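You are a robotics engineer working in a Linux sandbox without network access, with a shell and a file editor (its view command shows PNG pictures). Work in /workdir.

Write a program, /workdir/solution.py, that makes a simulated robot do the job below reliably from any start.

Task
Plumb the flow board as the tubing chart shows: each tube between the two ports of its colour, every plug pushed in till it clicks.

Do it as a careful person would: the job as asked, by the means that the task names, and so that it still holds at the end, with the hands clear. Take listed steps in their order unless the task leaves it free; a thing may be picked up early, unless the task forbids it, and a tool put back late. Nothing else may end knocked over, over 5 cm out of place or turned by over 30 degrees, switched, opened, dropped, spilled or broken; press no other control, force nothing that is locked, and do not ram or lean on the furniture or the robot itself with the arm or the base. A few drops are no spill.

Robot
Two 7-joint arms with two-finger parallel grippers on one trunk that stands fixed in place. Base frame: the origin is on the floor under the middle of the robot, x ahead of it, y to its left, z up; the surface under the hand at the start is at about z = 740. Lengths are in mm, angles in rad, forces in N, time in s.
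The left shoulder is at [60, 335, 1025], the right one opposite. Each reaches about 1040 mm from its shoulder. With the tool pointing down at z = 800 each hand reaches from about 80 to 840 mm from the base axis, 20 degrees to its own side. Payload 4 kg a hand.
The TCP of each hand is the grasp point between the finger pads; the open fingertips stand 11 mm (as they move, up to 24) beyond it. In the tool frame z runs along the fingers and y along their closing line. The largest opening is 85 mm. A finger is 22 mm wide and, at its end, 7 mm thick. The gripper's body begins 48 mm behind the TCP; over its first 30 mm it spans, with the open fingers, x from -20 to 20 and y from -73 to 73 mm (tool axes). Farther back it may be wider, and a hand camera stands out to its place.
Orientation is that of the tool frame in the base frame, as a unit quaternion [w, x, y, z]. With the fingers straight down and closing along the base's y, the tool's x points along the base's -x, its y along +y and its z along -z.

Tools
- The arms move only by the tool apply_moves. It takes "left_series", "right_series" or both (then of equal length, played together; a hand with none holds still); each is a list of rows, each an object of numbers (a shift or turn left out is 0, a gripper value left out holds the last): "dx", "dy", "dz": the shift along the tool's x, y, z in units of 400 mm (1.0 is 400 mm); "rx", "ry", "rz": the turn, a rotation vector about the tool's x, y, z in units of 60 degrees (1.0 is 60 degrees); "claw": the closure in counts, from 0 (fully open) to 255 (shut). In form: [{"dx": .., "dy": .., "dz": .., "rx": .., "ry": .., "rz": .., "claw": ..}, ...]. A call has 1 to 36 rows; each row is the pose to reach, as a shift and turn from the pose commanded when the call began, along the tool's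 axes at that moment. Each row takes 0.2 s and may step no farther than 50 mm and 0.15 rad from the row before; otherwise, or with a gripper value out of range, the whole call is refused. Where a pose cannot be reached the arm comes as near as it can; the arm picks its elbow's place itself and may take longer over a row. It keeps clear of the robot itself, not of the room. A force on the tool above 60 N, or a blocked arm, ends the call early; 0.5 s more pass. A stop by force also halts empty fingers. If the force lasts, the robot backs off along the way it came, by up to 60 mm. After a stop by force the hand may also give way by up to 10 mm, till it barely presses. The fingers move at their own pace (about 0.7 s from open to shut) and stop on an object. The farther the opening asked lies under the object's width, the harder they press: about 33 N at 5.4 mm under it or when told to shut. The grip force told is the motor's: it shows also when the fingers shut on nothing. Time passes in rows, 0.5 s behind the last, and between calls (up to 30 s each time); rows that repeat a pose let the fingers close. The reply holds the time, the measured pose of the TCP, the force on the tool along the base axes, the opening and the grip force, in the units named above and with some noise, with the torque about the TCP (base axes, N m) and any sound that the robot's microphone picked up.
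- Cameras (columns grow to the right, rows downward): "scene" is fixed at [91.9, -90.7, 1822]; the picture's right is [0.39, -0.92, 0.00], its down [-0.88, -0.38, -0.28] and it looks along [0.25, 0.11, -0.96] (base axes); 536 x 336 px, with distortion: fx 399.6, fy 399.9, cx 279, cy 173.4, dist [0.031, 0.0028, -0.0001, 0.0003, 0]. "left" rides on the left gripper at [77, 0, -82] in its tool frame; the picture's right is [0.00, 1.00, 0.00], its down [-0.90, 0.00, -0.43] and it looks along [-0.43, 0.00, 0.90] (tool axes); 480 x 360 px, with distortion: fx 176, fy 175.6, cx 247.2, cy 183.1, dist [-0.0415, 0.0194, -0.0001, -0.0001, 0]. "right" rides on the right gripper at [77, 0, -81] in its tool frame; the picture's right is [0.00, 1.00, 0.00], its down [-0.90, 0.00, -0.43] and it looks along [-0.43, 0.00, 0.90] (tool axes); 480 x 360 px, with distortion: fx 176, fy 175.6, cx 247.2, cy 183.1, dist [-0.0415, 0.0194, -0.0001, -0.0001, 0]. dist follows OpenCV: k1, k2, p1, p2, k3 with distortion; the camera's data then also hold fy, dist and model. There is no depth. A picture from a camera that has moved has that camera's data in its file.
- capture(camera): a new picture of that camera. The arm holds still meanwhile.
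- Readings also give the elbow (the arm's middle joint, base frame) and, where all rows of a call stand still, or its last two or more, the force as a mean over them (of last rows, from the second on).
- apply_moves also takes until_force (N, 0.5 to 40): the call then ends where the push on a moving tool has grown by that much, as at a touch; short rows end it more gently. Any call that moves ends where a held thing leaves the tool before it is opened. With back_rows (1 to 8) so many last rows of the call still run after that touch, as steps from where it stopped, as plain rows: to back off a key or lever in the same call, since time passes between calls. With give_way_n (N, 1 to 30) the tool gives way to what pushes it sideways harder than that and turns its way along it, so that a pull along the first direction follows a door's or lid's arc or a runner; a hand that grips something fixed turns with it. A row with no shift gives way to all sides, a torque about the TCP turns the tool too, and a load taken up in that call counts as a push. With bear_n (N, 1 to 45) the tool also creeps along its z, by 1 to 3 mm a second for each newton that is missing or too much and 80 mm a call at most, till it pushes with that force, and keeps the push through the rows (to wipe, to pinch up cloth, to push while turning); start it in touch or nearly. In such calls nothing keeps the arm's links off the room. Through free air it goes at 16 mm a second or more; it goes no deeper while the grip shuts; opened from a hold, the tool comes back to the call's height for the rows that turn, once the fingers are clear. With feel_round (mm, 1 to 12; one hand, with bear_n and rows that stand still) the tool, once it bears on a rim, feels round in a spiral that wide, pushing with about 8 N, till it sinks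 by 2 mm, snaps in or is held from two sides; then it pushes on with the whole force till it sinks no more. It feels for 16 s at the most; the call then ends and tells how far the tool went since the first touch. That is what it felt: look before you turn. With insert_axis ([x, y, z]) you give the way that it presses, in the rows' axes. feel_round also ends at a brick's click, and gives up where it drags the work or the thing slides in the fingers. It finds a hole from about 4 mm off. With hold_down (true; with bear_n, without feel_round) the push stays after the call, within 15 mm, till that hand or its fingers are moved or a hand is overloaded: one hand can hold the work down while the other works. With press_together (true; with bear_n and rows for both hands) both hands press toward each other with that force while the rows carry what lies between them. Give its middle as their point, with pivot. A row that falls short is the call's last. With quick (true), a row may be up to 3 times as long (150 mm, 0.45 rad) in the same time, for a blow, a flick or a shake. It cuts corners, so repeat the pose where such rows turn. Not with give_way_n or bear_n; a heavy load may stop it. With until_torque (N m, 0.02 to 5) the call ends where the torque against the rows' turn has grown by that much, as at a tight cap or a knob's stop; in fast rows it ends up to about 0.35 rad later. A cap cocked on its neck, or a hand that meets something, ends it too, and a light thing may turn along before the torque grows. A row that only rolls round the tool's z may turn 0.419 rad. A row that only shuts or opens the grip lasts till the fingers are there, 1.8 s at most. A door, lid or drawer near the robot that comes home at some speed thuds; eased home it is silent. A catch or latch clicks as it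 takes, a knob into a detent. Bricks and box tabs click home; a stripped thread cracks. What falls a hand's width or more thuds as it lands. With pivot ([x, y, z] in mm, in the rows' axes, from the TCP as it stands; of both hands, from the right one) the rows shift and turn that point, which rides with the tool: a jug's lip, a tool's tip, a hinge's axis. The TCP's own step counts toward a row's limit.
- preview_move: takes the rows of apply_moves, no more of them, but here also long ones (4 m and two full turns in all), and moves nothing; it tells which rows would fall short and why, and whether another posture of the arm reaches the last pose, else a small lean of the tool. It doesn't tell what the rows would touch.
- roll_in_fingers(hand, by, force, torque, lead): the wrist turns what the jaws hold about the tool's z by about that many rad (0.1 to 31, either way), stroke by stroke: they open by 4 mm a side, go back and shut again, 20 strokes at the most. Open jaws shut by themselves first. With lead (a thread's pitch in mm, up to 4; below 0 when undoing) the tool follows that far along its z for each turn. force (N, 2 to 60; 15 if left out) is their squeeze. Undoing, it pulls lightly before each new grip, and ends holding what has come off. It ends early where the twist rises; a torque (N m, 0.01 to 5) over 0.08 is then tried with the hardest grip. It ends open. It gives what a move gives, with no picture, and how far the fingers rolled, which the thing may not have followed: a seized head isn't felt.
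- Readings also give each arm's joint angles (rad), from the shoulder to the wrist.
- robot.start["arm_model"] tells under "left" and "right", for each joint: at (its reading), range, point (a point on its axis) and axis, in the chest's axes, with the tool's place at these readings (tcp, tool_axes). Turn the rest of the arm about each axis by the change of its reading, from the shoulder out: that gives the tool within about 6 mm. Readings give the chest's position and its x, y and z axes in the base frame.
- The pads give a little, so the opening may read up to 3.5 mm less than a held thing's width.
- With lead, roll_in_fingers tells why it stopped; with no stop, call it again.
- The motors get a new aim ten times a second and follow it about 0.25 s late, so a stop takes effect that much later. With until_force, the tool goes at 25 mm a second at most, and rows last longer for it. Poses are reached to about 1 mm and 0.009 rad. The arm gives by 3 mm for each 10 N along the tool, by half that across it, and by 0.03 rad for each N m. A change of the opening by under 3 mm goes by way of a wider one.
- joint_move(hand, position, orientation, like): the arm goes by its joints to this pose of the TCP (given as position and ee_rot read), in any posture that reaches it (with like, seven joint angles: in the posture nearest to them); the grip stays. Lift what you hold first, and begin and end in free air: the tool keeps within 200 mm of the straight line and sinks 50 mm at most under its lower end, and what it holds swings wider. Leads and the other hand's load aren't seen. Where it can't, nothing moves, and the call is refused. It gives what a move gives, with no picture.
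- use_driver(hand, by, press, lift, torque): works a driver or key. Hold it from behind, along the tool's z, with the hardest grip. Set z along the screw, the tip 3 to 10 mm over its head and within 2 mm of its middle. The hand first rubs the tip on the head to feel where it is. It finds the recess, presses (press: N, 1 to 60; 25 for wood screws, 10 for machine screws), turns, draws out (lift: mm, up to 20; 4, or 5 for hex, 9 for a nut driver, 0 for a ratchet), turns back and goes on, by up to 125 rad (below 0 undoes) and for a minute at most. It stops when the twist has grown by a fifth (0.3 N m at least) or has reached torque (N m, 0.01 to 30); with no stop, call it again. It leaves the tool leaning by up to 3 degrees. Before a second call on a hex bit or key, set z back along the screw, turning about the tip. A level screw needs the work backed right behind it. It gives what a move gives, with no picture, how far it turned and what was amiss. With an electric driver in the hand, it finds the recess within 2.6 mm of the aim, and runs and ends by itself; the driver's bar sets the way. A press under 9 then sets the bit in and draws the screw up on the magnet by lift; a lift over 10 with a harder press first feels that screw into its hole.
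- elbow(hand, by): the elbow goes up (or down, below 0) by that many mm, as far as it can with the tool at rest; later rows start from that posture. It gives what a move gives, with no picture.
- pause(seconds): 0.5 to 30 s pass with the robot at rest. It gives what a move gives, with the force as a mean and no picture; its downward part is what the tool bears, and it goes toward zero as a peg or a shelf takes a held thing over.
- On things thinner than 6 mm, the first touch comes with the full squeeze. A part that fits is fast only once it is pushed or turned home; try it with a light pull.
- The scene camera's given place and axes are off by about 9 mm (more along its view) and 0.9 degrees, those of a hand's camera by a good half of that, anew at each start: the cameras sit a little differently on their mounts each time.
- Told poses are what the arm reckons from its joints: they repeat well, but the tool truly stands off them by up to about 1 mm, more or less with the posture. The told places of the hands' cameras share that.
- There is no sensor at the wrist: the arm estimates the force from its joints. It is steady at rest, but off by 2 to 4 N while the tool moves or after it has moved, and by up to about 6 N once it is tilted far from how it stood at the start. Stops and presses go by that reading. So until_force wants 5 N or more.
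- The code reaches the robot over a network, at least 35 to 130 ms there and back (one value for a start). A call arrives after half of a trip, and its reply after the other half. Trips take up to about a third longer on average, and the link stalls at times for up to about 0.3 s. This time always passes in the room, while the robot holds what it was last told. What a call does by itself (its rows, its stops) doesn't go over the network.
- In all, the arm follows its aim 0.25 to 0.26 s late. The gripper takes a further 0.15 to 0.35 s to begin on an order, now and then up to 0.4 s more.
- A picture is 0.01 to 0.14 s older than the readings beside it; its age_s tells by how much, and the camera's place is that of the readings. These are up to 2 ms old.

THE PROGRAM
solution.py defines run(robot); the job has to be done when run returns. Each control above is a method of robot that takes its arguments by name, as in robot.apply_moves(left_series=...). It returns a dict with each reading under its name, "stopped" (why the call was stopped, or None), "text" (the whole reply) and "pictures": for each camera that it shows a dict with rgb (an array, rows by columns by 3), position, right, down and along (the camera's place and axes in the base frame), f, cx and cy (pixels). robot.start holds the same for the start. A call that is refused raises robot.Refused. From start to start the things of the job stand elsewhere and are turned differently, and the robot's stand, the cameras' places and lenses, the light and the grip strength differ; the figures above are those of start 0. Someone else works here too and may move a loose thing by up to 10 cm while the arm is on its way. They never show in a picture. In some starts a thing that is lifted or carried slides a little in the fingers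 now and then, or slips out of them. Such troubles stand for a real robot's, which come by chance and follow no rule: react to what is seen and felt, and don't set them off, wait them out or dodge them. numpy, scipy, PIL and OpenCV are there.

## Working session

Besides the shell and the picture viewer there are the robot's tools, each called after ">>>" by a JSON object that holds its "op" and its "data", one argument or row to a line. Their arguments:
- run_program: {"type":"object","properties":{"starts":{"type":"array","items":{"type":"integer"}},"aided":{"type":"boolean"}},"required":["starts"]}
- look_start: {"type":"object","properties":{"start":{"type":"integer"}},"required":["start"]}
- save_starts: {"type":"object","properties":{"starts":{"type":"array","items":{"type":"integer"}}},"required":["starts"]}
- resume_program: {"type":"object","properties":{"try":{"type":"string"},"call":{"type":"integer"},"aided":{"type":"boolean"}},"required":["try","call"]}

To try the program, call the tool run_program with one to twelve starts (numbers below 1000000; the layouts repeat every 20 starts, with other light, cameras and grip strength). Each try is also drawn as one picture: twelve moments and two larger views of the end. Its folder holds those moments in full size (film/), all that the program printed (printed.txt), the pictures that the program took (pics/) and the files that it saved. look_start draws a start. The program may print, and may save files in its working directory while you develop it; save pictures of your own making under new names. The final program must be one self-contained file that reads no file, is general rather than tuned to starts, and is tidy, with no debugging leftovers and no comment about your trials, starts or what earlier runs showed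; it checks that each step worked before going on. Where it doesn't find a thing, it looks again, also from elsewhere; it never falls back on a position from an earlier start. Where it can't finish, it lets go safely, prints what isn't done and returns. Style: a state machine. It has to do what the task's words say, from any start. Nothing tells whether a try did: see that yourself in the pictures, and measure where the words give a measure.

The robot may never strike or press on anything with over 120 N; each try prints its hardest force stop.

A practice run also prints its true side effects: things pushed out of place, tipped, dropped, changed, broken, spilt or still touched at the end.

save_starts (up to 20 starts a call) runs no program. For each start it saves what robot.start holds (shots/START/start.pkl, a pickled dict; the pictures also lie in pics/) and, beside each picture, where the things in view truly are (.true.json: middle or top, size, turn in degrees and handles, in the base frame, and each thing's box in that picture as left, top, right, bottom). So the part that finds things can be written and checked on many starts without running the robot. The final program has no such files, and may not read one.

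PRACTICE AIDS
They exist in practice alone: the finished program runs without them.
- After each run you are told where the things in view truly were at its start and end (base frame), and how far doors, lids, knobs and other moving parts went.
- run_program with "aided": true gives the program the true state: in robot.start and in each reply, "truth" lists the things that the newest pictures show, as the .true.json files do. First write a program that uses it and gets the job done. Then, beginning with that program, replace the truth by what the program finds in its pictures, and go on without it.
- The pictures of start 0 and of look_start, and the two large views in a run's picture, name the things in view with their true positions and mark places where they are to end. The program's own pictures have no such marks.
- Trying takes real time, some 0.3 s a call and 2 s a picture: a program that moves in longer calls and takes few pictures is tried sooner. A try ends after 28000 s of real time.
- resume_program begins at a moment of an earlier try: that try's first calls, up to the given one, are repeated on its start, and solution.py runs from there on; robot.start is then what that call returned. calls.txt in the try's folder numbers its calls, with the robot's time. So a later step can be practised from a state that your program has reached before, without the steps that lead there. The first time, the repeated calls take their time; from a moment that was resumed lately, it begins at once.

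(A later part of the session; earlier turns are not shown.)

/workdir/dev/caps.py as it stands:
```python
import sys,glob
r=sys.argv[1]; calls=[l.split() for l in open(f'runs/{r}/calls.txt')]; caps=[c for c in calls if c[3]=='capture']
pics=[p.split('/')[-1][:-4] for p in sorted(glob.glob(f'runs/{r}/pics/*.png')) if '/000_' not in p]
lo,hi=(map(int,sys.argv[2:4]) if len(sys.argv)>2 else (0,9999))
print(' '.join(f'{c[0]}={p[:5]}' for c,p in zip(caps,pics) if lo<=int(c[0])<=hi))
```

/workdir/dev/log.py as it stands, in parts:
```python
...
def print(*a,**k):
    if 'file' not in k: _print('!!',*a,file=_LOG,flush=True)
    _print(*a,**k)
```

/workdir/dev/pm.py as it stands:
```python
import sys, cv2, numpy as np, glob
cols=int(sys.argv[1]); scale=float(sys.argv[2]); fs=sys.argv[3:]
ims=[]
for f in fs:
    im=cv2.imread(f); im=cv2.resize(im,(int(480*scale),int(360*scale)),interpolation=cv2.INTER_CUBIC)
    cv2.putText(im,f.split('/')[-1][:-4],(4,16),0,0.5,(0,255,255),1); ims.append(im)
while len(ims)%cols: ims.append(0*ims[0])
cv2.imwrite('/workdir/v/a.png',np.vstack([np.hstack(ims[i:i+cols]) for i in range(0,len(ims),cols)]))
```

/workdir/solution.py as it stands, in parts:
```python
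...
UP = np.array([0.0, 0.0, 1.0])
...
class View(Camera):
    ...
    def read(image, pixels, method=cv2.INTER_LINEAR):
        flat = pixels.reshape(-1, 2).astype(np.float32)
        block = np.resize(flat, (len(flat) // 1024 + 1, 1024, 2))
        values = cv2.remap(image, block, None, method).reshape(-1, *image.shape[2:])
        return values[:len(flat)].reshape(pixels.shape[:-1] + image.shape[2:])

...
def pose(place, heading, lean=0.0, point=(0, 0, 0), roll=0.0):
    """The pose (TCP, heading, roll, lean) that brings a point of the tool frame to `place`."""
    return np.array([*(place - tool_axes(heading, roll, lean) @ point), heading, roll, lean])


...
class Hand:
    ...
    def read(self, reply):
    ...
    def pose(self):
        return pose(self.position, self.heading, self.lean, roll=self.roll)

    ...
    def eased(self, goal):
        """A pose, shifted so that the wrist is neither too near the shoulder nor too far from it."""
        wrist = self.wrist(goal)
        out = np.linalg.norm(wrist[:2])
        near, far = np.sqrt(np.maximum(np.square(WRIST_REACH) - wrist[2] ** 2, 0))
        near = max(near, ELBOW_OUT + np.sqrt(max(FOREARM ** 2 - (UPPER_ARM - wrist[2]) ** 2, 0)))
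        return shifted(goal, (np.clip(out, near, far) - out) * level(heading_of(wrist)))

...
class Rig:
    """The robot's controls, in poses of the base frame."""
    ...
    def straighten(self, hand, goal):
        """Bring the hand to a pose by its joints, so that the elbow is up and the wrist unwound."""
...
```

>>> {"op": "run_program", "data": {
  "starts": [310,311,312,313,314,315,316,317,318,319]
}}

```text
start 310: the program ran to its end; ended at 646 s after 328 calls; force stops 0; side effects: none; picture: runs/048_start310/film.png
truly, at the start (base frame, mm): red tube middle [480.0, -329.0, 743.0]; red tube plug middle [415.0, -256.0, 747.0], turned 59.0 degrees; red tube plug middle [383.0, -314.0, 747.0], turned 59.0 degrees; yellow tube middle [592.0, -266.0, 743.0]; yellow tube plug middle [580.0, -108.0, 747.0], turned 1.0 degrees; yellow tube plug middle [604.0, -424.0, 747.0], turned -179.0 degrees; blue tube middle [578.0, -497.0, 743.0]; blue tube plug middle [517.0, -421.0, 747.0], turned 57.0 degrees; blue tube plug middle [483.0, -478.0, 747.0], turned 57.0 degrees; green tube middle [502.0, 317.0, 743.0]; green tube plug middle [429.0, 383.0, 747.0], turned 66.0 degrees; green tube plug middle [404.0, 322.0, 747.0], turned 66.0 degrees; black tube middle [437.0, 219.0, 743.0]; black tube plug middle [350.0, 264.0, 747.0], turned 81.0 degrees; black tube plug middle [341.0, 198.0, 747.0], turned 81.0 degrees; flow board middle [443.0, -43.0, 762.0], turned -93.0 degrees
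truly, at the end (base frame, mm): red tube middle [478.0, 42.0, 860.0]; red tube plug middle [481.0, 95.0, 795.0], turned 81.0 degrees; red tube plug middle [415.0, 36.0, 795.0], turned -69.0 degrees; yellow tube middle [410.0, 11.0, 831.0]; yellow tube plug middle [460.0, 33.0, 795.0], turned 83.0 degrees; yellow tube plug middle [458.0, -13.0, 796.0], turned -70.0 degrees; blue tube middle [437.0, -27.0, 812.0]; blue tube plug middle [501.0, -67.0, 795.0], turned 176.0 degrees; blue tube plug middle [412.0, -11.0, 796.0], turned 69.0 degrees; green tube middle [451.0, -190.0, 874.0]; green tube plug middle [422.0, -127.0, 795.0], turned 72.0 degrees; green tube plug middle [494.0, -191.0, 795.0], turned -94.0 degrees; black tube middle [386.0, -148.0, 876.0]; black tube plug middle [372.0, -79.0, 795.0], turned 71.0 degrees; black tube plug middle [420.0, -172.0, 795.0], turned -97.0 degrees; flow board middle [443.0, -43.0, 762.0], turned -93.0 degrees
All tubes are plumbed as the chart shows.

start 311: the program ran to its end; ended at 614 s after 331 calls; force stops 0; side effects: none; picture: runs/048_start311/film.png
truly, at the start (base frame, mm): red tube middle [403.0, -228.0, 743.0]; red tube plug middle [307.0, -206.0, 747.0], turned 95.0 degrees; red tube plug middle [315.0, -272.0, 747.0], turned 95.0 degrees; yellow tube middle [512.0, -303.0, 743.0]; yellow tube plug middle [511.0, -145.0, 747.0], turned -3.0 degrees; yellow tube plug middle [506.0, -460.0, 747.0], turned -8.0 degrees; blue tube middle [432.0, -382.0, 743.0]; blue tube plug middle [336.0, -359.0, 747.0], turned 95.0 degrees; blue tube plug middle [345.0, -425.0, 747.0], turned 93.0 degrees; green tube middle [456.0, 338.0, 743.0]; green tube plug middle [373.0, 389.0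, 747.0], turned 76.0 degrees; green tube plug middle [360.0, 324.0, 747.0], turned 76.0 degrees; black tube middle [379.0, 225.0, 743.0]; black tube plug middle [291.0, 266.0, 747.0], turned 83.0 degrees; black tube plug middle [285.0, 201.0, 747.0], turned 83.0 degrees; tubing chart middle [694.0, 8.0, 873.0], turned -93.0 degrees
truly, at the end (base frame, mm): red tube middle [366.0, 117.0, 881.0]; red tube plug middle [391.0, 137.0, 795.0], turned 90.0 degrees; red tube plug middle [330.0, 72.0, 796.0], turned -71.0 degrees; yellow tube middle [338.0, 56.0, 805.0]; yellow tube plug middle [376.0, 73.0, 795.0], turned 53.0 degrees; yellow tube plug middle [378.0, 27.0, 795.0], turned -47.0 degrees; blue tube middle [403.0, 43.0, 807.0]; blue tube plug middle [331.0, 26.0, 795.0], turned 92.0 degrees; blue tube plug middle [426.0, -23.0, 795.0], turned -70.0 degrees; green tube middle [382.0, -151.0, 872.0]; green tube plug middle [353.0, -90.0, 795.0], turned 70.0 degrees; green tube plug middle [429.0, -148.0, 795.0], turned -95.0 degrees; black tube middle [316.0, -113.0, 876.0]; black tube plug middle [298.0, -46.0, 795.0], turned 69.0 degrees; black tube plug middle [354.0, -135.0, 795.0], turned -100.0 degrees; flow board middle [365.0, -4.0, 762.0], turned -88.0 degrees
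plug_in (red): the plug didn't click in the port 'injector 1'
All tubes are plumbed as the chart shows.

start 312: the program ran to its end; ended at 765 s after 418 calls; force stops 0; side effects: none; picture: runs/048_start312/film.png
truly, at the start (base frame, mm): red tube middle [535.0, -188.0, 743.0]; red tube plug middle [437.0, -179.0, 747.0], turned 103.0 degrees; red tube plug middle [454.0, -243.0, 747.0], turned 103.0 degrees; yellow tube middle [579.0, -250.0, 743.0]; yellow tube plug middle [627.0, -100.0, 747.0], turned -21.0 degrees; yellow tube plug middle [531.0, -401.0, 747.0], turned 156.0 degrees; blue tube middle [636.0, -306.0, 745.0]; blue tube plug middle [550.0, -267.0, 747.0], turned 84.0 degrees; blue tube plug middle [541.0, -321.0, 748.0], turned 169.0 degrees; green tube middle [640.0, 383.0, 743.0]; green tube plug middle [572.0, 453.0, 747.0], turned 62.0 degrees; green tube plug middle [543.0, 394.0, 747.0], turned 62.0 degrees; black tube middle [520.0, 263.0, 743.0]; black tube plug middle [448.0, 330.0, 747.0], turned 64.0 degrees; black tube plug middle [422.0, 269.0, 747.0], turned 65.0 degrees; flow board middle [479.0, 36.0, 762.0], turned -87.0 degrees
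truly, at the end (base frame, mm): red tube middle [472.0, 163.0, 880.0]; red tube plug middle [502.0, 178.0, 795.0], turned 95.0 degrees; red tube plug middle [443.0, 111.0, 795.0], turned -70.0 degrees; yellow tube middle [468.0, 80.0, 824.0]; yellow tube plug middle [488.0, 113.0, 795.0], turned 90.0 degrees; yellow tube plug middle [491.0, 67.0, 795.0], turned -70.0 degrees; blue tube middle [465.0, 26.0, 798.0]; blue tube plug middle [540.0, 19.0, 797.0], turned -157.0 degrees; blue tube plug middle [445.0, 65.0, 795.0], turned 60.0 degrees; green tube middle [476.0, -118.0, 854.0]; green tube plug middle [546.0, -106.0, 796.0], turned -49.0 degrees; green tube plug middle [469.0, -49.0, 796.0], turned 70.0 degrees; black tube middle [418.0, -87.0, 863.0]; black tube plug middle [413.0, -7.0, 795.0], turned 69.0 degrees; black tube plug middle [471.0, -95.0, 795.0], turned -93.0 degrees; flow board middle [479.0, 36.0, 762.0], turned -87.0 degrees
catch (blue): the hanging plug isn't to be seen
plug_in (yellow): the plug slipped from the left hand
All tubes are plumbed as the chart shows.

start 313: the program ran to its end; ended at 599 s after 325 calls; force stops 0; side effects: none; picture: runs/048_start313/film.png
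truly, at the start (base frame, mm): red tube middle [456.0, -226.0, 743.0]; red tube plug middle [359.0, -213.0, 747.0], turned 100.0 degrees; red tube plug middle [373.0, -277.0, 747.0], turned 100.0 degrees; yellow tube middle [531.0, -251.0, 743.0]; yellow tube plug middle [516.0, -94.0, 747.0], turned 2.0 degrees; yellow tube plug middle [545.0, -409.0, 747.0], turned -178.0 degrees; blue tube middle [387.0, -399.0, 743.0]; blue tube plug middle [294.0, -369.0, 747.0], turned 90.0 degrees; blue tube plug middle [296.0, -435.0, 747.0], turned 90.0 degrees; green tube middle [389.0, 347.0, 742.0]; green tube plug middle [302.0, 389.0, 747.0], turned 80.0 degrees; green tube plug middle [292.0, 324.0, 747.0], turned 80.0 degrees; black tube middle [517.0, 313.0, 743.0]; black tube plug middle [420.0, 302.0, 747.0], turned 114.0 degrees; black tube plug middle [449.0, 243.0, 747.0], turned 114.0 degrees; flow board middle [381.0, -6.0, 762.0], turned -93.0 degrees
truly, at the end (base frame, mm): red tube middle [384.0, 122.0, 880.0]; red tube plug middle [418.0, 132.0, 795.0], turned 95.0 degrees; red tube plug middle [352.0, 72.0, 796.0], turned -70.0 degrees; yellow tube middle [348.0, 58.0, 829.0]; yellow tube plug middle [398.0, 70.0, 795.0], turned 79.0 degrees; yellow tube plug middle [396.0, 23.0, 795.0], turned -69.0 degrees; blue tube middle [360.0, -39.0, 838.0]; blue tube plug middle [440.0, -29.0, 795.0], turned -70.0 degrees; blue tube plug middle [350.0, 26.0, 796.0], turned 47.0 degrees; green tube middle [359.0, -164.0, 835.0]; green tube plug middle [434.0, -154.0, 795.0], turned -44.0 degrees; green tube plug middle [362.0, -91.0, 795.0], turned 70.0 degrees; black tube middle [288.0, -119.0, 827.0]; black tube plug middle [360.0, -136.0, 795.0],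 turned -53.0 degrees; black tube plug middle [311.0, -43.0, 796.0], turned 69.0 degrees; flow board middle [381.0, -6.0, 762.0], turned -93.0 degrees
All tubes are plumbed as the chart shows.

start 314: the program ran to its end; ended at 613 s after 317 calls; force stops 0; side effects: none; picture: runs/048_start314/film.png
truly, at the start (base frame, mm): red tube middle [329.0, -315.0, 742.0]; red tube plug middle [243.0, -271.0, 747.0], turned 83.0 degrees; red tube plug middle [235.0, -336.0, 747.0], turned 83.0 degrees; yellow tube middle [497.0, -268.0, 743.0]; yellow tube plug middle [491.0, -110.0, 747.0], turned -3.0 degrees; yellow tube plug middle [504.0, -426.0, 747.0], turned -89.0 degrees; blue tube middle [491.0, -329.0, 744.0]; blue tube plug middle [397.0, -304.0, 747.0], turned -92.0 degrees; blue tube plug middle [402.0, -370.0, 747.0], turned -72.0 degrees; green tube middle [426.0, 362.0, 743.0]; green tube plug middle [328.0, 365.0, 747.0], turned 106.0 degrees; green tube plug middle [348.0, 302.0, 747.0], turned 106.0 degrees; black tube middle [400.0, 224.0, 743.0]; black tube plug middle [306.0, 249.0, 747.0], turned 93.0 degrees; black tube plug middle [311.0, 183.0, 747.0], turned 93.0 degrees; tubing chart middle [646.0, -66.0, 873.0], turned -92.0 degrees
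truly, at the end (base frame, mm): red tube middle [371.0, 62.0, 879.0]; red tube plug middle [394.0, 77.0, 795.0], turned 91.0 degrees; red tube plug middle [329.0, 16.0, 796.0], turned -69.0 degrees; yellow tube middle [338.0, -13.0, 813.0]; yellow tube plug middle [375.0, 14.0, 795.0], turned 109.0 degrees; yellow tube plug middle [374.0, -32.0, 795.0], turned -136.0 degrees; blue tube middle [397.0, -21.0, 807.0]; blue tube plug middle [328.0, -31.0, 795.0], turned 71.0 degrees; blue tube plug middle [420.0, -84.0, 796.0], turned -70.0 degrees; green tube middle [375.0, -207.0, 875.0]; green tube plug middle [343.0, -147.0, 796.0], turned 71.0 degrees; green tube plug middle [417.0, -209.0, 795.0], turned -90.0 degrees; black tube middle [316.0, -165.0, 879.0]; black tube plug middle [291.0, -101.0, 795.0], turned 71.0 degrees; black tube plug middle [342.0, -192.0, 795.0], turned -85.0 degrees; flow board middle [360.0, -62.0, 762.0], turned -91.0 degrees
All tubes are plumbed as the chart shows.

start 315: the program ran to its end; ended at 627 s after 331 calls; force stops 0; side effects: none; picture: runs/048_start315/film.png
truly, at the start (base frame, mm): red tube middle [397.0, -241.0, 743.0]; red tube plug middle [317.0, -185.0, 747.0], turned 73.0 degrees; red tube plug middle [300.0, -248.0, 747.0], turned 73.0 degrees; yellow tube middle [477.0, -224.0, 743.0]; yellow tube plug middle [469.0, -67.0, 747.0], turned 0.0 degrees; yellow tube plug middle [486.0, -382.0, 747.0], turned 180.0 degrees; blue tube middle [339.0, -398.0, 743.0]; blue tube plug middle [271.0, -328.0, 747.0], turned 62.0 degrees; blue tube plug middle [242.0, -387.0, 747.0], turned 62.0 degrees; green tube middle [421.0, 352.0, 743.0]; green tube plug middle [361.0, 429.0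, 747.0], turned 56.0 degrees; green tube plug middle [326.0, 373.0, 747.0], turned 56.0 degrees; black tube middle [342.0, 295.0, 743.0]; black tube plug middle [253.0, 335.0, 747.0], turned 83.0 degrees; black tube plug middle [247.0, 270.0, 747.0], turned 83.0 degrees; tubing chart middle [674.0, 48.0, 873.0], turned -104.0 degrees
truly, at the end (base frame, mm): red tube middle [326.0, 179.0, 881.0]; red tube plug middle [359.0, 190.0, 795.0], turned 93.0 degrees; red tube plug middle [292.0, 131.0, 795.0], turned -71.0 degrees; yellow tube middle [301.0, 123.0, 823.0]; yellow tube plug middle [338.0, 128.0, 795.0], turned 48.0 degrees; yellow tube plug middle [336.0, 81.0, 796.0], turned -52.0 degrees; blue tube middle [300.0, 15.0, 832.0]; blue tube plug middle [380.0, 28.0, 795.0], turned -70.0 degrees; blue tube plug middle [290.0, 84.0, 795.0], turned 48.0 degrees; green tube middle [304.0, -102.0, 856.0]; green tube plug middle [373.0, -96.0, 795.0], turned -54.0 degrees; green tube plug middle [301.0, -32.0, 795.0], turned 71.0 degrees; black tube middle [247.0, -62.0, 864.0]; black tube plug middle [251.0, 16.0, 795.0], turned 71.0 degrees; black tube plug middle [299.0, -77.0, 795.0], turned -103.0 degrees; flow board middle [321.0, 52.0, 762.0], turned -93.0 degrees
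All tubes are plumbed as the chart shows.

start 316: the program ran to its end; ended at 948 s after 497 calls; force stops 0; side effects: none; picture: runs/048_start316/film.png
truly, at the start (base frame, mm): red tube middle [517.0, -343.0, 743.0]; red tube plug middle [420.0, -350.0, 747.0], turned 111.0 degrees; red tube plug middle [446.0, -410.0, 747.0], turned 111.0 degrees; yellow tube middle [620.0, -378.0, 743.0]; yellow tube plug middle [593.0, -223.0, 747.0], turned 7.0 degrees; yellow tube plug middle [648.0, -534.0, 747.0], turned -173.0 degrees; blue tube middle [481.0, -487.0, 743.0]; blue tube plug middle [383.0, -482.0, 747.0], turned 105.0 degrees; blue tube plug middle [402.0, -546.0, 747.0], turned 105.0 degrees; green tube middle [508.0, 294.0, 743.0]; green tube plug middle [411.0, 284.0, 747.0], turned 113.0 degrees; green tube plug middle [439.0, 224.0, 747.0], turned 113.0 degrees; black tube middle [444.0, 95.0, 743.0]; black tube plug middle [387.0, 174.0, 747.0], turned 52.0 degrees; black tube plug middle [350.0, 120.0, 747.0], turned 57.0 degrees; tubing chart middle [728.0, -96.0, 873.0], turned -94.0 degrees
truly, at the end (base frame, mm): red tube middle [477.0, 13.0, 813.0]; red tube plug middle [491.0, 28.0, 795.0], turned 80.0 degrees; red tube plug middle [426.0, -32.0, 795.0], turned 48.0 degrees; yellow tube middle [439.0, -42.0, 809.0]; yellow tube plug middle [472.0, -33.0, 795.0], turned 75.0 degrees; yellow tube plug middle [470.0, -80.0, 795.0], turned -71.0 degrees; blue tube middle [495.0, -66.0, 809.0]; blue tube plug middle [423.0, -78.0, 795.0], turned 89.0 degrees; blue tube plug middle [514.0, -133.0, 795.0], turned -70.0 degrees; green tube middle [466.0, -255.0, 874.0]; green tube plug middle [436.0, -194.0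, 795.0], turned 70.0 degrees; green tube plug middle [509.0, -258.0, 795.0], turned -88.0 degrees; black tube middle [459.0, -188.0, 843.0]; black tube plug middle [386.0, -147.0, 795.0], turned 62.0 degrees; black tube plug middle [435.0, -239.0, 796.0], turned -116.0 degrees; flow board middle [455.0, -110.0, 762.0], turned -93.0 degrees
plug_in (black): the plug didn't click in the port 'waste'
plug_in (black): the plug didn't click in the port 'waste'
plug_in (red): the plug didn't click in the port 'injector 1'
plug_in (red): the plug didn't click in the port 'injector 1'
All tubes are plumbed as the chart shows.

start 317: the program ran to its end; ended at 544 s after 322 calls; force stops 0; side effects: none; picture: runs/048_start317/film.png
truly, at the start (base frame, mm): red tube middle [496.0, -171.0, 744.0]; red tube plug middle [398.0, -163.0, 747.0], turned 105.0 degrees; red tube plug middle [415.0, -227.0, 747.0], turned 105.0 degrees; yellow tube middle [517.0, -213.0, 743.0]; yellow tube plug middle [521.0, -55.0, 747.0], turned 81.0 degrees; yellow tube plug middle [513.0, -371.0, 747.0], turned 176.0 degrees; blue tube middle [398.0, -337.0, 743.0]; blue tube plug middle [301.0, -329.0, 747.0], turned 103.0 degrees; blue tube plug middle [318.0, -392.0, 747.0], turned 103.0 degrees; green tube middle [472.0, 435.0, 743.0]; green tube plug middle [375.0, 450.0, 747.0], turned 99.0 degrees; green tube plug middle [388.0, 385.0, 747.0], turned 99.0 degrees; black tube middle [529.0, 323.0, 743.0]; black tube plug middle [433.0, 343.0, 747.0], turned 96.0 degrees; black tube plug middle [442.0, 278.0, 747.0], turned 96.0 degrees; flow board middle [391.0, 50.0, 762.0], turned -88.0 degrees
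truly, at the end (base frame, mm): red tube middle [520.0, -166.0, 748.0]; red tube plug middle [420.0, -183.0, 747.0], turned -100.0 degrees; red tube plug middle [450.0, -165.0, 747.0], turned -44.0 degrees; yellow tube middle [386.0, 126.0, 873.0]; yellow tube plug middle [401.0, 128.0, 795.0], turned 75.0 degrees; yellow tube plug middle [402.0, 81.0, 795.0], turned -72.0 degrees; blue tube middle [374.0, 19.0, 843.0]; blue tube plug middle [452.0, 32.0, 796.0], turned -71.0 degrees; blue tube plug middle [356.0, 79.0, 795.0], turned 49.0 degrees; green tube middle [383.0, -106.0, 840.0]; green tube plug middle [457.0, -93.0, 795.0], turned -55.0 degrees; green tube plug middle [380.0, -36.0, 795.0], turned 69.0 degrees; black tube middle [322.0, -78.0, 849.0]; black tube plug middle [324.0, 7.0, 795.0], turned 71.0 degrees; black tube plug middle [381.0, -81.0, 795.0], turned -93.0 degrees; flow board middle [391.0, 50.0, 762.0], turned -88.0 degrees
catch (red): the right hand didn't arrive: out of reach
catch (red): the right hand didn't arrive: out of reach
put_down (red): the right hand didn't arrive: out of reach
catch (red): the right hand didn't arrive: out of reach
catch (red): the right hand didn't arrive: out of reach
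put_down (red): the right hand didn't arrive: out of reach
catch (red): the right hand didn't arrive: out of reach
catch (red): the right hand didn't arrive: out of reach
put_down (red): the right hand didn't arrive: out of reach
catch (red): the right hand didn't arrive: out of reach
catch (red): the right hand didn't arrive: out of reach
put_down (red): the right hand didn't arrive: out of reach
put_down (red): the right hand didn't arrive: out of reach
put_down (red): the right hand didn't arrive: out of reach
put_down (red): the right hand didn't arrive: out of reach
finish: the right hand didn't arrive: out of reach
Not plumbed: red.

start 318: the program ran to its end; ended at 589 s after 324 calls; force stops 0; side effects: none; picture: runs/048_start318/film.png
truly, at the start (base frame, mm): red tube middle [495.0, -244.0, 745.0]; red tube plug middle [399.0, -225.0, 747.0], turned 98.0 degrees; red tube plug middle [409.0, -291.0, 747.0], turned 100.0 degrees; yellow tube middle [523.0, -237.0, 743.0]; yellow tube plug middle [538.0, -80.0, 747.0], turned -8.0 degrees; yellow tube plug middle [507.0, -394.0, 747.0], turned -6.0 degrees; blue tube middle [454.0, -367.0, 742.0]; blue tube plug middle [362.0, -340.0, 747.0], turned 94.0 degrees; blue tube plug middle [368.0, -405.0, 747.0], turned 95.0 degrees; green tube middle [417.0, 403.0, 743.0]; green tube plug middle [323.0, 430.0, 747.0], turned 91.0 degrees; green tube plug middle [327.0, 364.0, 747.0], turned 91.0 degrees; black tube middle [484.0, 310.0, 743.0]; black tube plug middle [391.0, 280.0, 747.0], turned 125.0 degrees; black tube plug middle [431.0, 227.0, 747.0], turned 126.0 degrees; tubing chart middle [715.0, -21.0, 873.0], turned -105.0 degrees
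truly, at the end (base frame, mm): red tube middle [419.0, 104.0, 809.0]; red tube plug middle [424.0, 142.0, 795.0], turned 87.0 degrees; red tube plug middle [359.0, 82.0, 797.0], turned -18.0 degrees; yellow tube middle [375.0, 70.0, 818.0]; yellow tube plug middle [405.0, 80.0, 795.0], turned 71.0 degrees; yellow tube plug middle [404.0, 34.0, 795.0], turned -70.0 degrees; blue tube middle [432.0, 43.0, 809.0]; blue tube plug middle [358.0, 35.0, 795.0], turned 58.0 degrees; blue tube plug middle [450.0, -19.0, 795.0], turned -69.0 degrees; green tube middle [403.0, -143.0, 874.0]; green tube plug middle [373.0, -82.0, 795.0], turned 72.0 degrees; green tube plug middle [446.0, -144.0, 795.0], turned -93.0 degrees; black tube middle [300.0, -111.0, 839.0]; black tube plug middle [371.0, -126.0, 795.0], turned -50.0 degrees; black tube plug middle [321.0, -35.0, 796.0], turned 70.0 degrees; flow board middle [390.0, 3.0, 762.0], turned -92.0 degrees
All tubes are plumbed as the chart shows.

start 319: the program ran to its end; ended at 664 s after 344 calls; force stops 0; side effects: none; picture: runs/048_start319/film.png
truly, at the start (base frame, mm): red tube middle [458.0, -204.0, 743.0]; red tube plug middle [365.0, -174.0, 747.0], turned 90.0 degrees; red tube plug middle [367.0, -240.0, 747.0], turned 90.0 degrees; yellow tube middle [604.0, -213.0, 743.0]; yellow tube plug middle [585.0, -56.0, 747.0], turned 4.0 degrees; yellow tube plug middle [623.0, -370.0, 747.0], turned -177.0 degrees; blue tube middle [543.0, -341.0, 743.0]; blue tube plug middle [456.0, -296.0, 747.0], turned 80.0 degrees; blue tube plug middle [447.0, -361.0, 747.0], turned 80.0 degrees; green tube middle [562.0, 393.0, 743.0]; green tube plug middle [496.0, 465.0, 747.0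], turned 60.0 degrees; green tube plug middle [465.0, 407.0, 747.0], turned 60.0 degrees; black tube middle [450.0, 306.0, 743.0]; black tube plug middle [361.0, 344.0, 747.0], turned 85.0 degrees; black tube plug middle [357.0, 278.0, 747.0], turned 85.0 degrees; flow board middle [458.0, 50.0, 762.0], turned -89.0 degrees
truly, at the end (base frame, mm): red tube middle [458.0, 171.0, 880.0]; red tube plug middle [486.0, 191.0, 795.0], turned 93.0 degrees; red tube plug middle [424.0, 127.0, 795.0], turned -70.0 degrees; yellow tube middle [458.0, 57.0, 832.0]; yellow tube plug middle [470.0, 128.0, 795.0], turned 53.0 degrees; yellow tube plug middle [470.0, 81.0, 795.0], turned -54.0 degrees; blue tube middle [495.0, 87.0, 807.0]; blue tube plug middle [424.0, 81.0, 795.0], turned 90.0 degrees; blue tube plug middle [518.0, 31.0, 796.0], turned -69.0 degrees; green tube middle [474.0, -96.0, 872.0]; green tube plug middle [444.0, -35.0, 795.0], turned 71.0 degrees; green tube plug middle [519.0, -94.0, 795.0], turned -92.0 degrees; black tube middle [413.0, -56.0, 877.0]; black tube plug middle [390.0, 10.0, 795.0], turned 70.0 degrees; black tube plug middle [444.0, -80.0, 795.0], turned -88.0 degrees; tubing chart middle [748.0, -77.0, 873.0], turned -101.0 degrees
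All tubes are plumbed as the chart shows.
```

```bash
cd /workdir; sed -n '255,322p' runs/048_start317/calls.txt | awk '{printf "%s:%s:%s ", $1,$2,substr($4,1,5)}'; echo; python dev/caps.py 048_start317 250 290; cat > dev/probe0.py <<'E'

def run(robot):
    print(robot.start["text"][:1500])
    rig = Rig(robot)
    print([h.pose.round() for h in rig.hands])
E
cat final_v9.py dev/probe0.py > solution.py
```

```text
255:474.1:apply 256:475.7:apply 257:475.7:captu 258:475.8:captu 259:483.7:apply 260:483.7:captu 261:487.1:previ 262:491.8:apply 263:491.8:captu 264:494.2:apply 265:496.0:apply 266:497.3:apply 267:501.5:apply 268:503.9:apply 269:504.6:apply 270:505.6:apply 271:506.5:apply 272:507.3:apply 273:508.2:apply 274:509.1:apply 275:509.9:apply 276:510.8:apply 277:511.8:apply 278:512.5:apply 279:513.5:apply 280:514.5:apply 281:515.2:apply 282:516.2:apply 283:517.1:apply 284:517.9:apply 285:518.8:apply 286:519.8:apply 287:520.5:apply 288:521.5:apply 289:522.4:apply 290:523.2:apply 291:524.1:apply 292:525.1:apply 293:525.8:apply 294:526.7:apply 295:527.7:apply 296:528.5:apply 297:529.6:apply 298:530.4:apply 299:531.1:apply 300:532.1:apply 301:533.0:apply 302:533.7:apply 303:534.7:apply 304:535.6:apply 305:536.4:apply 306:537.3:apply 307:538.2:apply 308:539.0:apply 309:539.9:apply 310:540.9:apply 311:541.6:apply 312:542.5:apply 313:543.7:apply 314:544.4:apply 
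257=297_l 258=298_r 260=300_r 263=304_r
```

>>> {"op": "resume_program", "data": {
  "try": "runs/048_start317",
  "call": 268
}}

```text
start 317: the program ran to its end; ended at 504 s after 0 calls; force stops 0; side effects: flow red tube b is still touched; picture: runs/049_start317/film.png
truly, at the start (base frame, mm): red tube middle [496.0, -171.0, 744.0]; red tube plug middle [398.0, -163.0, 747.0], turned 105.0 degrees; red tube plug middle [415.0, -227.0, 747.0], turned 105.0 degrees; yellow tube middle [517.0, -213.0, 743.0]; yellow tube plug middle [521.0, -55.0, 747.0], turned 81.0 degrees; yellow tube plug middle [513.0, -371.0, 747.0], turned 176.0 degrees; blue tube middle [398.0, -337.0, 743.0]; blue tube plug middle [301.0, -329.0, 747.0], turned 103.0 degrees; blue tube plug middle [318.0, -392.0, 747.0], turned 103.0 degrees; green tube middle [472.0, 435.0, 743.0]; green tube plug middle [375.0, 450.0, 747.0], turned 99.0 degrees; green tube plug middle [388.0, 385.0, 747.0], turned 99.0 degrees; black tube middle [529.0, 323.0, 743.0]; black tube plug middle [433.0, 343.0, 747.0], turned 96.0 degrees; black tube plug middle [442.0, 278.0, 747.0], turned 96.0 degrees; flow board middle [391.0, 50.0, 762.0], turned -88.0 degrees
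truly, at the end (base frame, mm): red tube middle [392.0, -120.0, 1079.0]; red tube plug middle [364.0, -110.0, 912.0], turned -111.0 degrees; red tube plug middle [409.0, -181.0, 1209.0], turned -117.0 degrees; yellow tube middle [386.0, 126.0, 873.0]; yellow tube plug middle [401.0, 128.0, 795.0], turned 75.0 degrees; yellow tube plug middle [402.0, 81.0, 795.0], turned -72.0 degrees; blue tube middle [374.0, 19.0, 843.0]; blue tube plug middle [452.0, 32.0, 796.0], turned -71.0 degrees; blue tube plug middle [356.0, 79.0, 795.0], turned 49.0 degrees; green tube middle [384.0, -106.0, 843.0]; green tube plug middle [457.0, -93.0, 795.0], turned -55.0 degrees; green tube plug middle [380.0, -36.0, 795.0], turned 69.0 degrees; black tube middle [323.0, -77.0, 852.0]; black tube plug middle [324.0, 7.0, 795.0], turned 71.0 degrees; black tube plug middle [381.0, -81.0, 795.0], turned -93.0 degrees; flow board middle [391.0, 50.0, 762.0], turned -88.0 degrees
time: 503.8
left_position: [433.8, 339.8, 1070.7]
left_ee_rot: [-0.003, 1.0, 0.002, 0.0]
left_force: [0.1, -1.1, -1.2]
left_torque: [0.2, 0.43, -0.05]
left_width: 85.2
left_grasp_force: 0.1
left_joint angles: [0.093, 0.152, 0.14, 1.613, -0.016, 1.377, 0.045]
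left_elbow: [125.0, 329.0, 1441.0]
right_position: [408.5, -183.9, 1230.3]
right_ee_rot: [-0.091, 0.798, 0.583, 0.126]
right_force: [1.2, 0.5, 0.1]
right_torque: [-0.12, 0.13, 0.15]
right_width: 13.5
right_grasp_force: 31.7
right_joint angles: [-0.469, 0.873, -2.339, 1.25, -2.21, -2.047, 3.063]
right_elbow: [337.0, -488.9, 1299.1]
right hand out of reach, approached as far as the arm can: row 9 (row 9: joint 6, 7 at its end (1 is at the shoulder); short by 15.0 mm and 0.087 rad)
right joints allow a turn about the tool's z of: [6.283, 0.0]
chest position: [-0.0, 0.0, 1024.8]
chest axes: [[1.0, 0.0, 0.0], [0.0, 1.0, 0.0], [0.0, 0.0, 1.0]]
[array([ 434.,  340., 1071.,    0.,    0.,   -0.]), array([ 408., -184., 1230.,   72.,   -0.,  -18.])]
```

>>> {"op": "resume_program", "data": {
  "try": "runs/048_start317",
  "call": 267
}}

```text
start 317: the program ran to its end; ended at 502 s after 0 calls; force stops 0; side effects: flow red tube b is still touched; picture: runs/050_start317/film.png
truly, at the start (base frame, mm): red tube middle [496.0, -171.0, 744.0]; red tube plug middle [398.0, -163.0, 747.0], turned 105.0 degrees; red tube plug middle [415.0, -227.0, 747.0], turned 105.0 degrees; yellow tube middle [517.0, -213.0, 743.0]; yellow tube plug middle [521.0, -55.0, 747.0], turned 81.0 degrees; yellow tube plug middle [513.0, -371.0, 747.0], turned 176.0 degrees; blue tube middle [398.0, -337.0, 743.0]; blue tube plug middle [301.0, -329.0, 747.0], turned 103.0 degrees; blue tube plug middle [318.0, -392.0, 747.0], turned 103.0 degrees; green tube middle [472.0, 435.0, 743.0]; green tube plug middle [375.0, 450.0, 747.0], turned 99.0 degrees; green tube plug middle [388.0, 385.0, 747.0], turned 99.0 degrees; black tube middle [529.0, 323.0, 743.0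]; black tube plug middle [433.0, 343.0, 747.0], turned 96.0 degrees; black tube plug middle [442.0, 278.0, 747.0], turned 96.0 degrees; flow board middle [391.0, 50.0, 762.0], turned -88.0 degrees
truly, at the end (base frame, mm): red tube middle [409.0, -172.0, 950.0]; red tube plug middle [286.0, -225.0, 861.0], turned 156.0 degrees; red tube plug middle [445.0, -185.0, 1066.0], turned -154.0 degrees; yellow tube middle [386.0, 126.0, 873.0]; yellow tube plug middle [401.0, 128.0, 795.0], turned 75.0 degrees; yellow tube plug middle [402.0, 81.0, 795.0], turned -72.0 degrees; blue tube middle [374.0, 19.0, 843.0]; blue tube plug middle [452.0, 32.0, 796.0], turned -71.0 degrees; blue tube plug middle [356.0, 79.0, 795.0], turned 49.0 degrees; green tube middle [384.0, -106.0, 843.0]; green tube plug middle [457.0, -93.0, 795.0], turned -55.0 degrees; green tube plug middle [380.0, -36.0, 795.0], turned 69.0 degrees; black tube middle [323.0, -77.0, 852.0]; black tube plug middle [324.0, 7.0, 795.0], turned 71.0 degrees; black tube plug middle [381.0, -81.0, 795.0], turned -93.0 degrees; tubing chart middle [709.0, -76.0, 873.0], turned -79.0 degrees
time: 501.5
left_position: [433.8, 339.9, 1070.7]
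left_ee_rot: [-0.003, 1.0, 0.002, 0.0]
left_force: [-0.7, -1.1, 0.0]
left_torque: [0.26, 0.18, 0.03]
left_width: 85.2
left_grasp_force: 0.1
left_joint angles: [0.093, 0.152, 0.14, 1.613, -0.016, 1.377, 0.045]
left_elbow: [125.0, 329.0, 1441.0]
right_position: [447.7, -182.8, 1087.3]
right_ee_rot: [-0.001, 0.968, 0.251, 0.002]
right_force: [1.2, 0.5, -1.1]
right_torque: [-0.08, 0.02, -0.03]
right_width: 13.5
right_grasp_force: 31.7
right_joint angles: [-0.443, 0.719, -1.625, 1.419, -2.41, -1.716, 2.581]
right_elbow: [301.0, -457.9, 1346.1]
right joints allow a turn about the tool's z of: [6.109, -0.698]
chest position: [-0.0, 0.0, 1024.8]
chest axes: [[1.0, 0.0, 0.0], [0.0, 1.0, 0.0], [0.0, 0.0, 1.0]]
[array([ 434.,  340., 1071.,    0.,    0.,   -0.]), array([ 448., -183., 1087.,   29.,    0.,   -0.])]
```

```bash
cd /workdir; cp final_v9.py solution.py; python dev/pm.py 2 1.5 $(ls runs/048_start317/film/* | tail -2)
```

```text
(no output)
```

View /workdir/v/a.png

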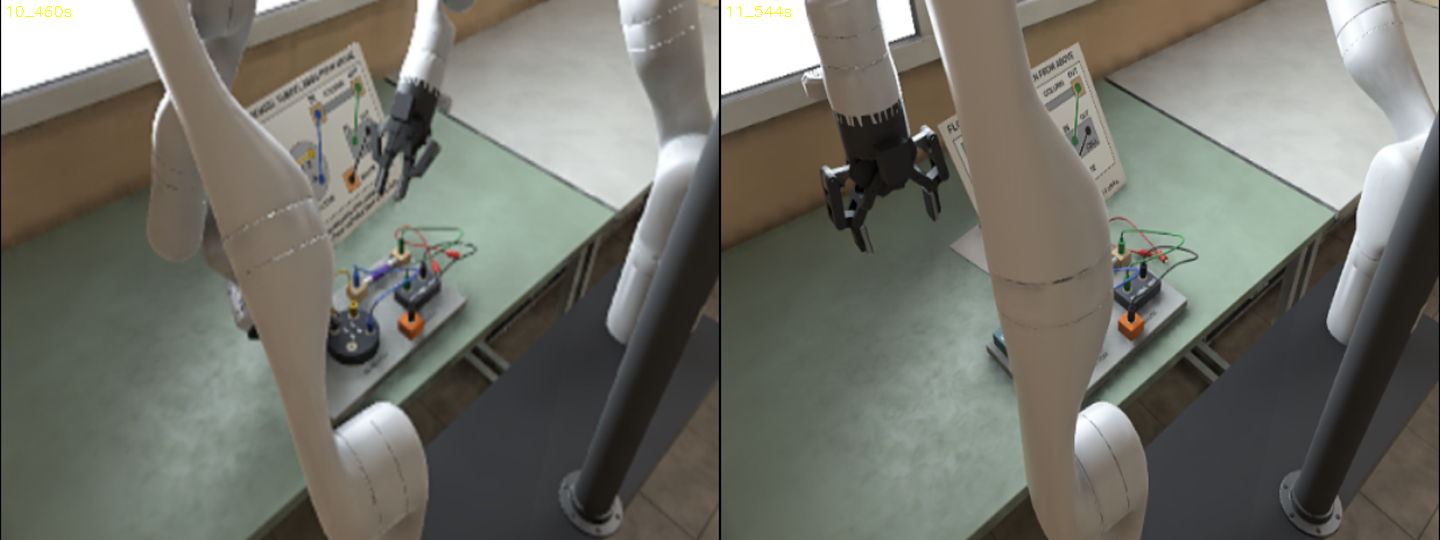

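```bash
cd /workdir; grep -h "REFUSED" runs/0[234]*/log.txt | cut -d' ' -f2- | cut -c1-260 | sort | uniq -c; echo; python - <<'E'
import re,glob
for f in sorted(glob.glob('runs/0[234]*/log.txt')):
    L=open(f).read().split('\n'); was={}
    for i,l in enumerate(L):
        for m in re.finditer(r'\| ([LR]) (\[.*?\]) h(\S+) r\S+ l(\S+) .*? q\[(.*?)\]',l):
            q=[float(x) for x in m.group(5).split(',')]; fl=q[5]<0
            if fl!=was.get(m.group(1),False): print(f[5:-8],l.split()[0],l.split()[3],m.group(1),m.group(2),'h',m.group(3),'l',m.group(4),q)
            was[m.group(1)]=fl
E
cat > dev/probe7.py <<'E'

def run(robot):
    rig = Rig(robot); L, R = rig.hands
    for goal in (R.eased(pose(R.position, R.heading)), R.eased(pose(R.position, -45)), R.eased(pose(R.position + 100 * UP, 0)), pose(np.array([430, -300, 1150.]), 0), pose(np.array([550, -335, 1100.]), 0)):
        try:
            rig.straighten(R, goal); print("ok", goal, R.joints); break
        except Setback as e:
            print(goal.round(), e)
E
cat final_v9.py dev/probe7.py > solution.py
```

```text
      2 REFUSED apply_moves was refused: -1 is not a number from 0 to 255
      2 REFUSED joint_move was refused: it found no way there; nothing moved

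021_start3 203 moves R [482.0, -199.3, 823.4] h 82 l -46 [-0.3, 0.8, -0.1, 2.0, 2.0, -0.8, -0.5]
021_start8 226 moves R [466.7, -88.9, 831.7] h 85 l -42 [-0.1, 0.7, -0.3, 2.0, 2.0, -0.6, -0.7]
021_start8 245 joint_move R [332.4, -283.7, 1070.1] h -0 l 0 [-0.1, -0.1, -0.2, 1.8, -0.0, 1.4, -0.1]
026_start36 377 moves R [439.7, -412.0, 767.5] h 23 l -25 [-0.9, 0.7, -0.5, 2.4, -0.1, -0.2, 1.0]
026_start36 379 moves R [491.3, -390.3, 1087.6] h 23 l -0 [-0.4, 0.3, -0.4, 1.4, 0.1, 1.5, 0.4]
026_start54 210 moves R [484.9, -303.9, 795.2] h 51 l -48 [-1.1, 1.1, -1.0, 2.3, 0.1, -0.1, 1.5]
026_start54 213 moves R [464.9, -331.2, 1087.4] h 51 l -0 [-0.6, 0.3, -0.8, 1.5, 0.2, 1.5, 0.7]
031_start62 379 moves R [462.7, -338.1, 796.7] h 25 l -25 [-0.6, 0.6, -0.5, 2.4, -0.1, -0.1, 0.8]
031_start62 382 moves R [513.6, -314.0, 1086.5] h 25 l 0 [-0.1, 0.4, -0.2, 1.3, 0.1, 1.5, 0.3]
031_start72 320 moves R [433.5, -179.6, 823.2] h 13 l -25 [0.6, 0.4, 0.2, 2.4, -0.1, -0.1, -0.1]
031_start72 325 moves R [486.6, -165.6, 1087.1] h 14 l 0 [0.5, 0.3, 0.2, 1.3, -0.1, 1.5, -0.0]
031_start76 341 moves R [439.2, -411.5, 797.0] h 23 l -25 [-0.9, 0.6, -0.6, 2.3, -0.1, -0.1, 1.0]
031_start76 344 moves R [491.0, -390.2, 1087.9] h 23 l 0 [-0.4, 0.3, -0.4, 1.4, 0.1, 1.5, 0.4]
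035_start134 223 moves R [491.6, -313.4, 794.6] h 49 l -48 [-1.2, 1.1, -1.0, 2.3, 0.0, -0.1, 1.5]
035_start134 226 moves R [470.3, -337.0, 1087.0] h 50 l 0 [-0.6, 0.3, -0.7, 1.4, 0.2, 1.5, 0.7]
035_start136 354 moves R [439.3, -412.3, 797.9] h 23 l -25 [-0.9, 0.6, -0.6, 2.3, -0.4, -0.1, 1.3]
035_start136 357 moves R [493.2, -390.6, 1087.8] h 24 l 0 [-0.3, 0.3, -0.2, 1.4, 0.1, 1.5, 0.5]
```

>>> {"op": "resume_program", "data": {
  "try": "runs/048_start317",
  "call": 267
}}

```text
start 317: the program ran to its end; ended at 502 s after 5 calls; force stops 0; side effects: flow red tube b is still touched; picture: runs/051_start317/film.png
truly, at the start (base frame, mm): red tube middle [496.0, -171.0, 744.0]; red tube plug middle [398.0, -163.0, 747.0], turned 105.0 degrees; red tube plug middle [415.0, -227.0, 747.0], turned 105.0 degrees; yellow tube middle [517.0, -213.0, 743.0]; yellow tube plug middle [521.0, -55.0, 747.0], turned 81.0 degrees; yellow tube plug middle [513.0, -371.0, 747.0], turned 176.0 degrees; blue tube middle [398.0, -337.0, 743.0]; blue tube plug middle [301.0, -329.0, 747.0], turned 103.0 degrees; blue tube plug middle [318.0, -392.0, 747.0], turned 103.0 degrees; green tube middle [472.0, 435.0, 743.0]; green tube plug middle [375.0, 450.0, 747.0], turned 99.0 degrees; green tube plug middle [388.0, 385.0, 747.0], turned 99.0 degrees; black tube middle [529.0, 323.0, 743.0]; black tube plug middle [433.0, 343.0, 747.0], turned 96.0 degrees; black tube plug middle [442.0, 278.0, 747.0], turned 96.0 degrees; flow board middle [391.0, 50.0, 762.0], turned -88.0 degrees
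truly, at the end (base frame, mm): red tube middle [449.0, -165.0, 920.0]; red tube plug middle [405.0, -178.0, 758.0], turned -160.0 degrees; red tube plug middle [445.0, -185.0, 1066.0], turned -154.0 degrees; yellow tube middle [386.0, 126.0, 873.0]; yellow tube plug middle [401.0, 128.0, 795.0], turned 75.0 degrees; yellow tube plug middle [402.0, 81.0, 795.0], turned -72.0 degrees; blue tube middle [374.0, 19.0, 843.0]; blue tube plug middle [452.0, 32.0, 796.0], turned -71.0 degrees; blue tube plug middle [356.0, 79.0, 795.0], turned 49.0 degrees; green tube middle [384.0, -106.0, 843.0]; green tube plug middle [457.0, -93.0, 795.0], turned -55.0 degrees; green tube plug middle [380.0, -36.0, 795.0], turned 69.0 degrees; black tube middle [323.0, -77.0, 852.0]; black tube plug middle [324.0, 7.0, 795.0], turned 71.0 degrees; black tube plug middle [381.0, -81.0, 795.0], turned -93.0 degrees; tubing chart middle [709.0, -76.0, 873.0], turned -79.0 degrees
[ 448. -183. 1087.   29.    0.    0.] joint_move was refused: it found no way there; nothing moved
[ 448. -183. 1087.  -45.    0.    0.] joint_move was refused: it found no way there; nothing moved
[ 448. -183. 1187.    0.    0.    0.] joint_move was refused: it found no way there; nothing moved
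[ 430. -300. 1150.    0.    0.    0.] joint_move was refused: it found no way there; nothing moved
[ 550. -335. 1100.    0.    0.    0.] joint_move was refused: it found no way there; nothing moved
```

```bash
cd /workdir; cp final_v9.py solution.py; cat dev/kin.py | head -50
```

```text
class Chain:
    def __init__(s,start,h):
        m=start['arm_model'][h]; C=np.array(start['chest axes']).T; o=np.array(start['chest position'])
        s.at=np.array(m['at']); s.lim=np.array(m['range']); s.pt=np.array(m['point'])@C.T+o
        s.ax=np.array([unit(C@a) for a in np.array(m['axis'])]); s.tcp=C@m['tcp']+o; s.R=C@np.array(m['tool_axes']).T
        s.K=[np.array([[0,-a[2],a[1]],[a[2],0,-a[0]],[-a[1],a[0],0]]) for a in s.ax]; s.K2=[k@k for k in s.K]
    def fk(s,q):
        R=np.eye(3); t=np.zeros(3); P=np.empty((7,3)); A=np.empty((7,3))
        for i,d in enumerate(q-s.at):
            P[i]=R@s.pt[i]+t; A[i]=R@s.ax[i]
            R=R@(np.eye(3)+np.sin(d)*s.K[i]+(1-np.cos(d))*s.K2[i]); t=P[i]-R@s.pt[i]
        return R@s.tcp+t,R@s.R,P,A
    def ik(s,q,p,R,W=np.ones(7),it=8):
        q=np.array(q,float)
        for _ in range(it):
            p0,R0,P,A=s.fk(q); e=np.r_[(p-p0)/1000,Rot.from_matrix(R@R0.T).as_rotvec()]
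            if abs(e).max()<2e-4: break
            J=np.c_[np.cross(A,p0-P)/1000,A].T*W
            q+=W*(J.T@np.linalg.solve(J@J.T+1e-5*np.eye(6),e))
        return q,abs(e).max()
    def follow(s,q,p,R,W=np.ones(7)):
        p0,R0,_,_=s.fk(np.array(q)); r=Rot.from_matrix(R0.T@R).as_rotvec()
        for f in np.linspace(0,1,21)[1:]: q,e=s.ik(q,p0+(p-p0)*f,R0@Rot.from_rotvec(r*f).as_matrix(),W)
        return q
```

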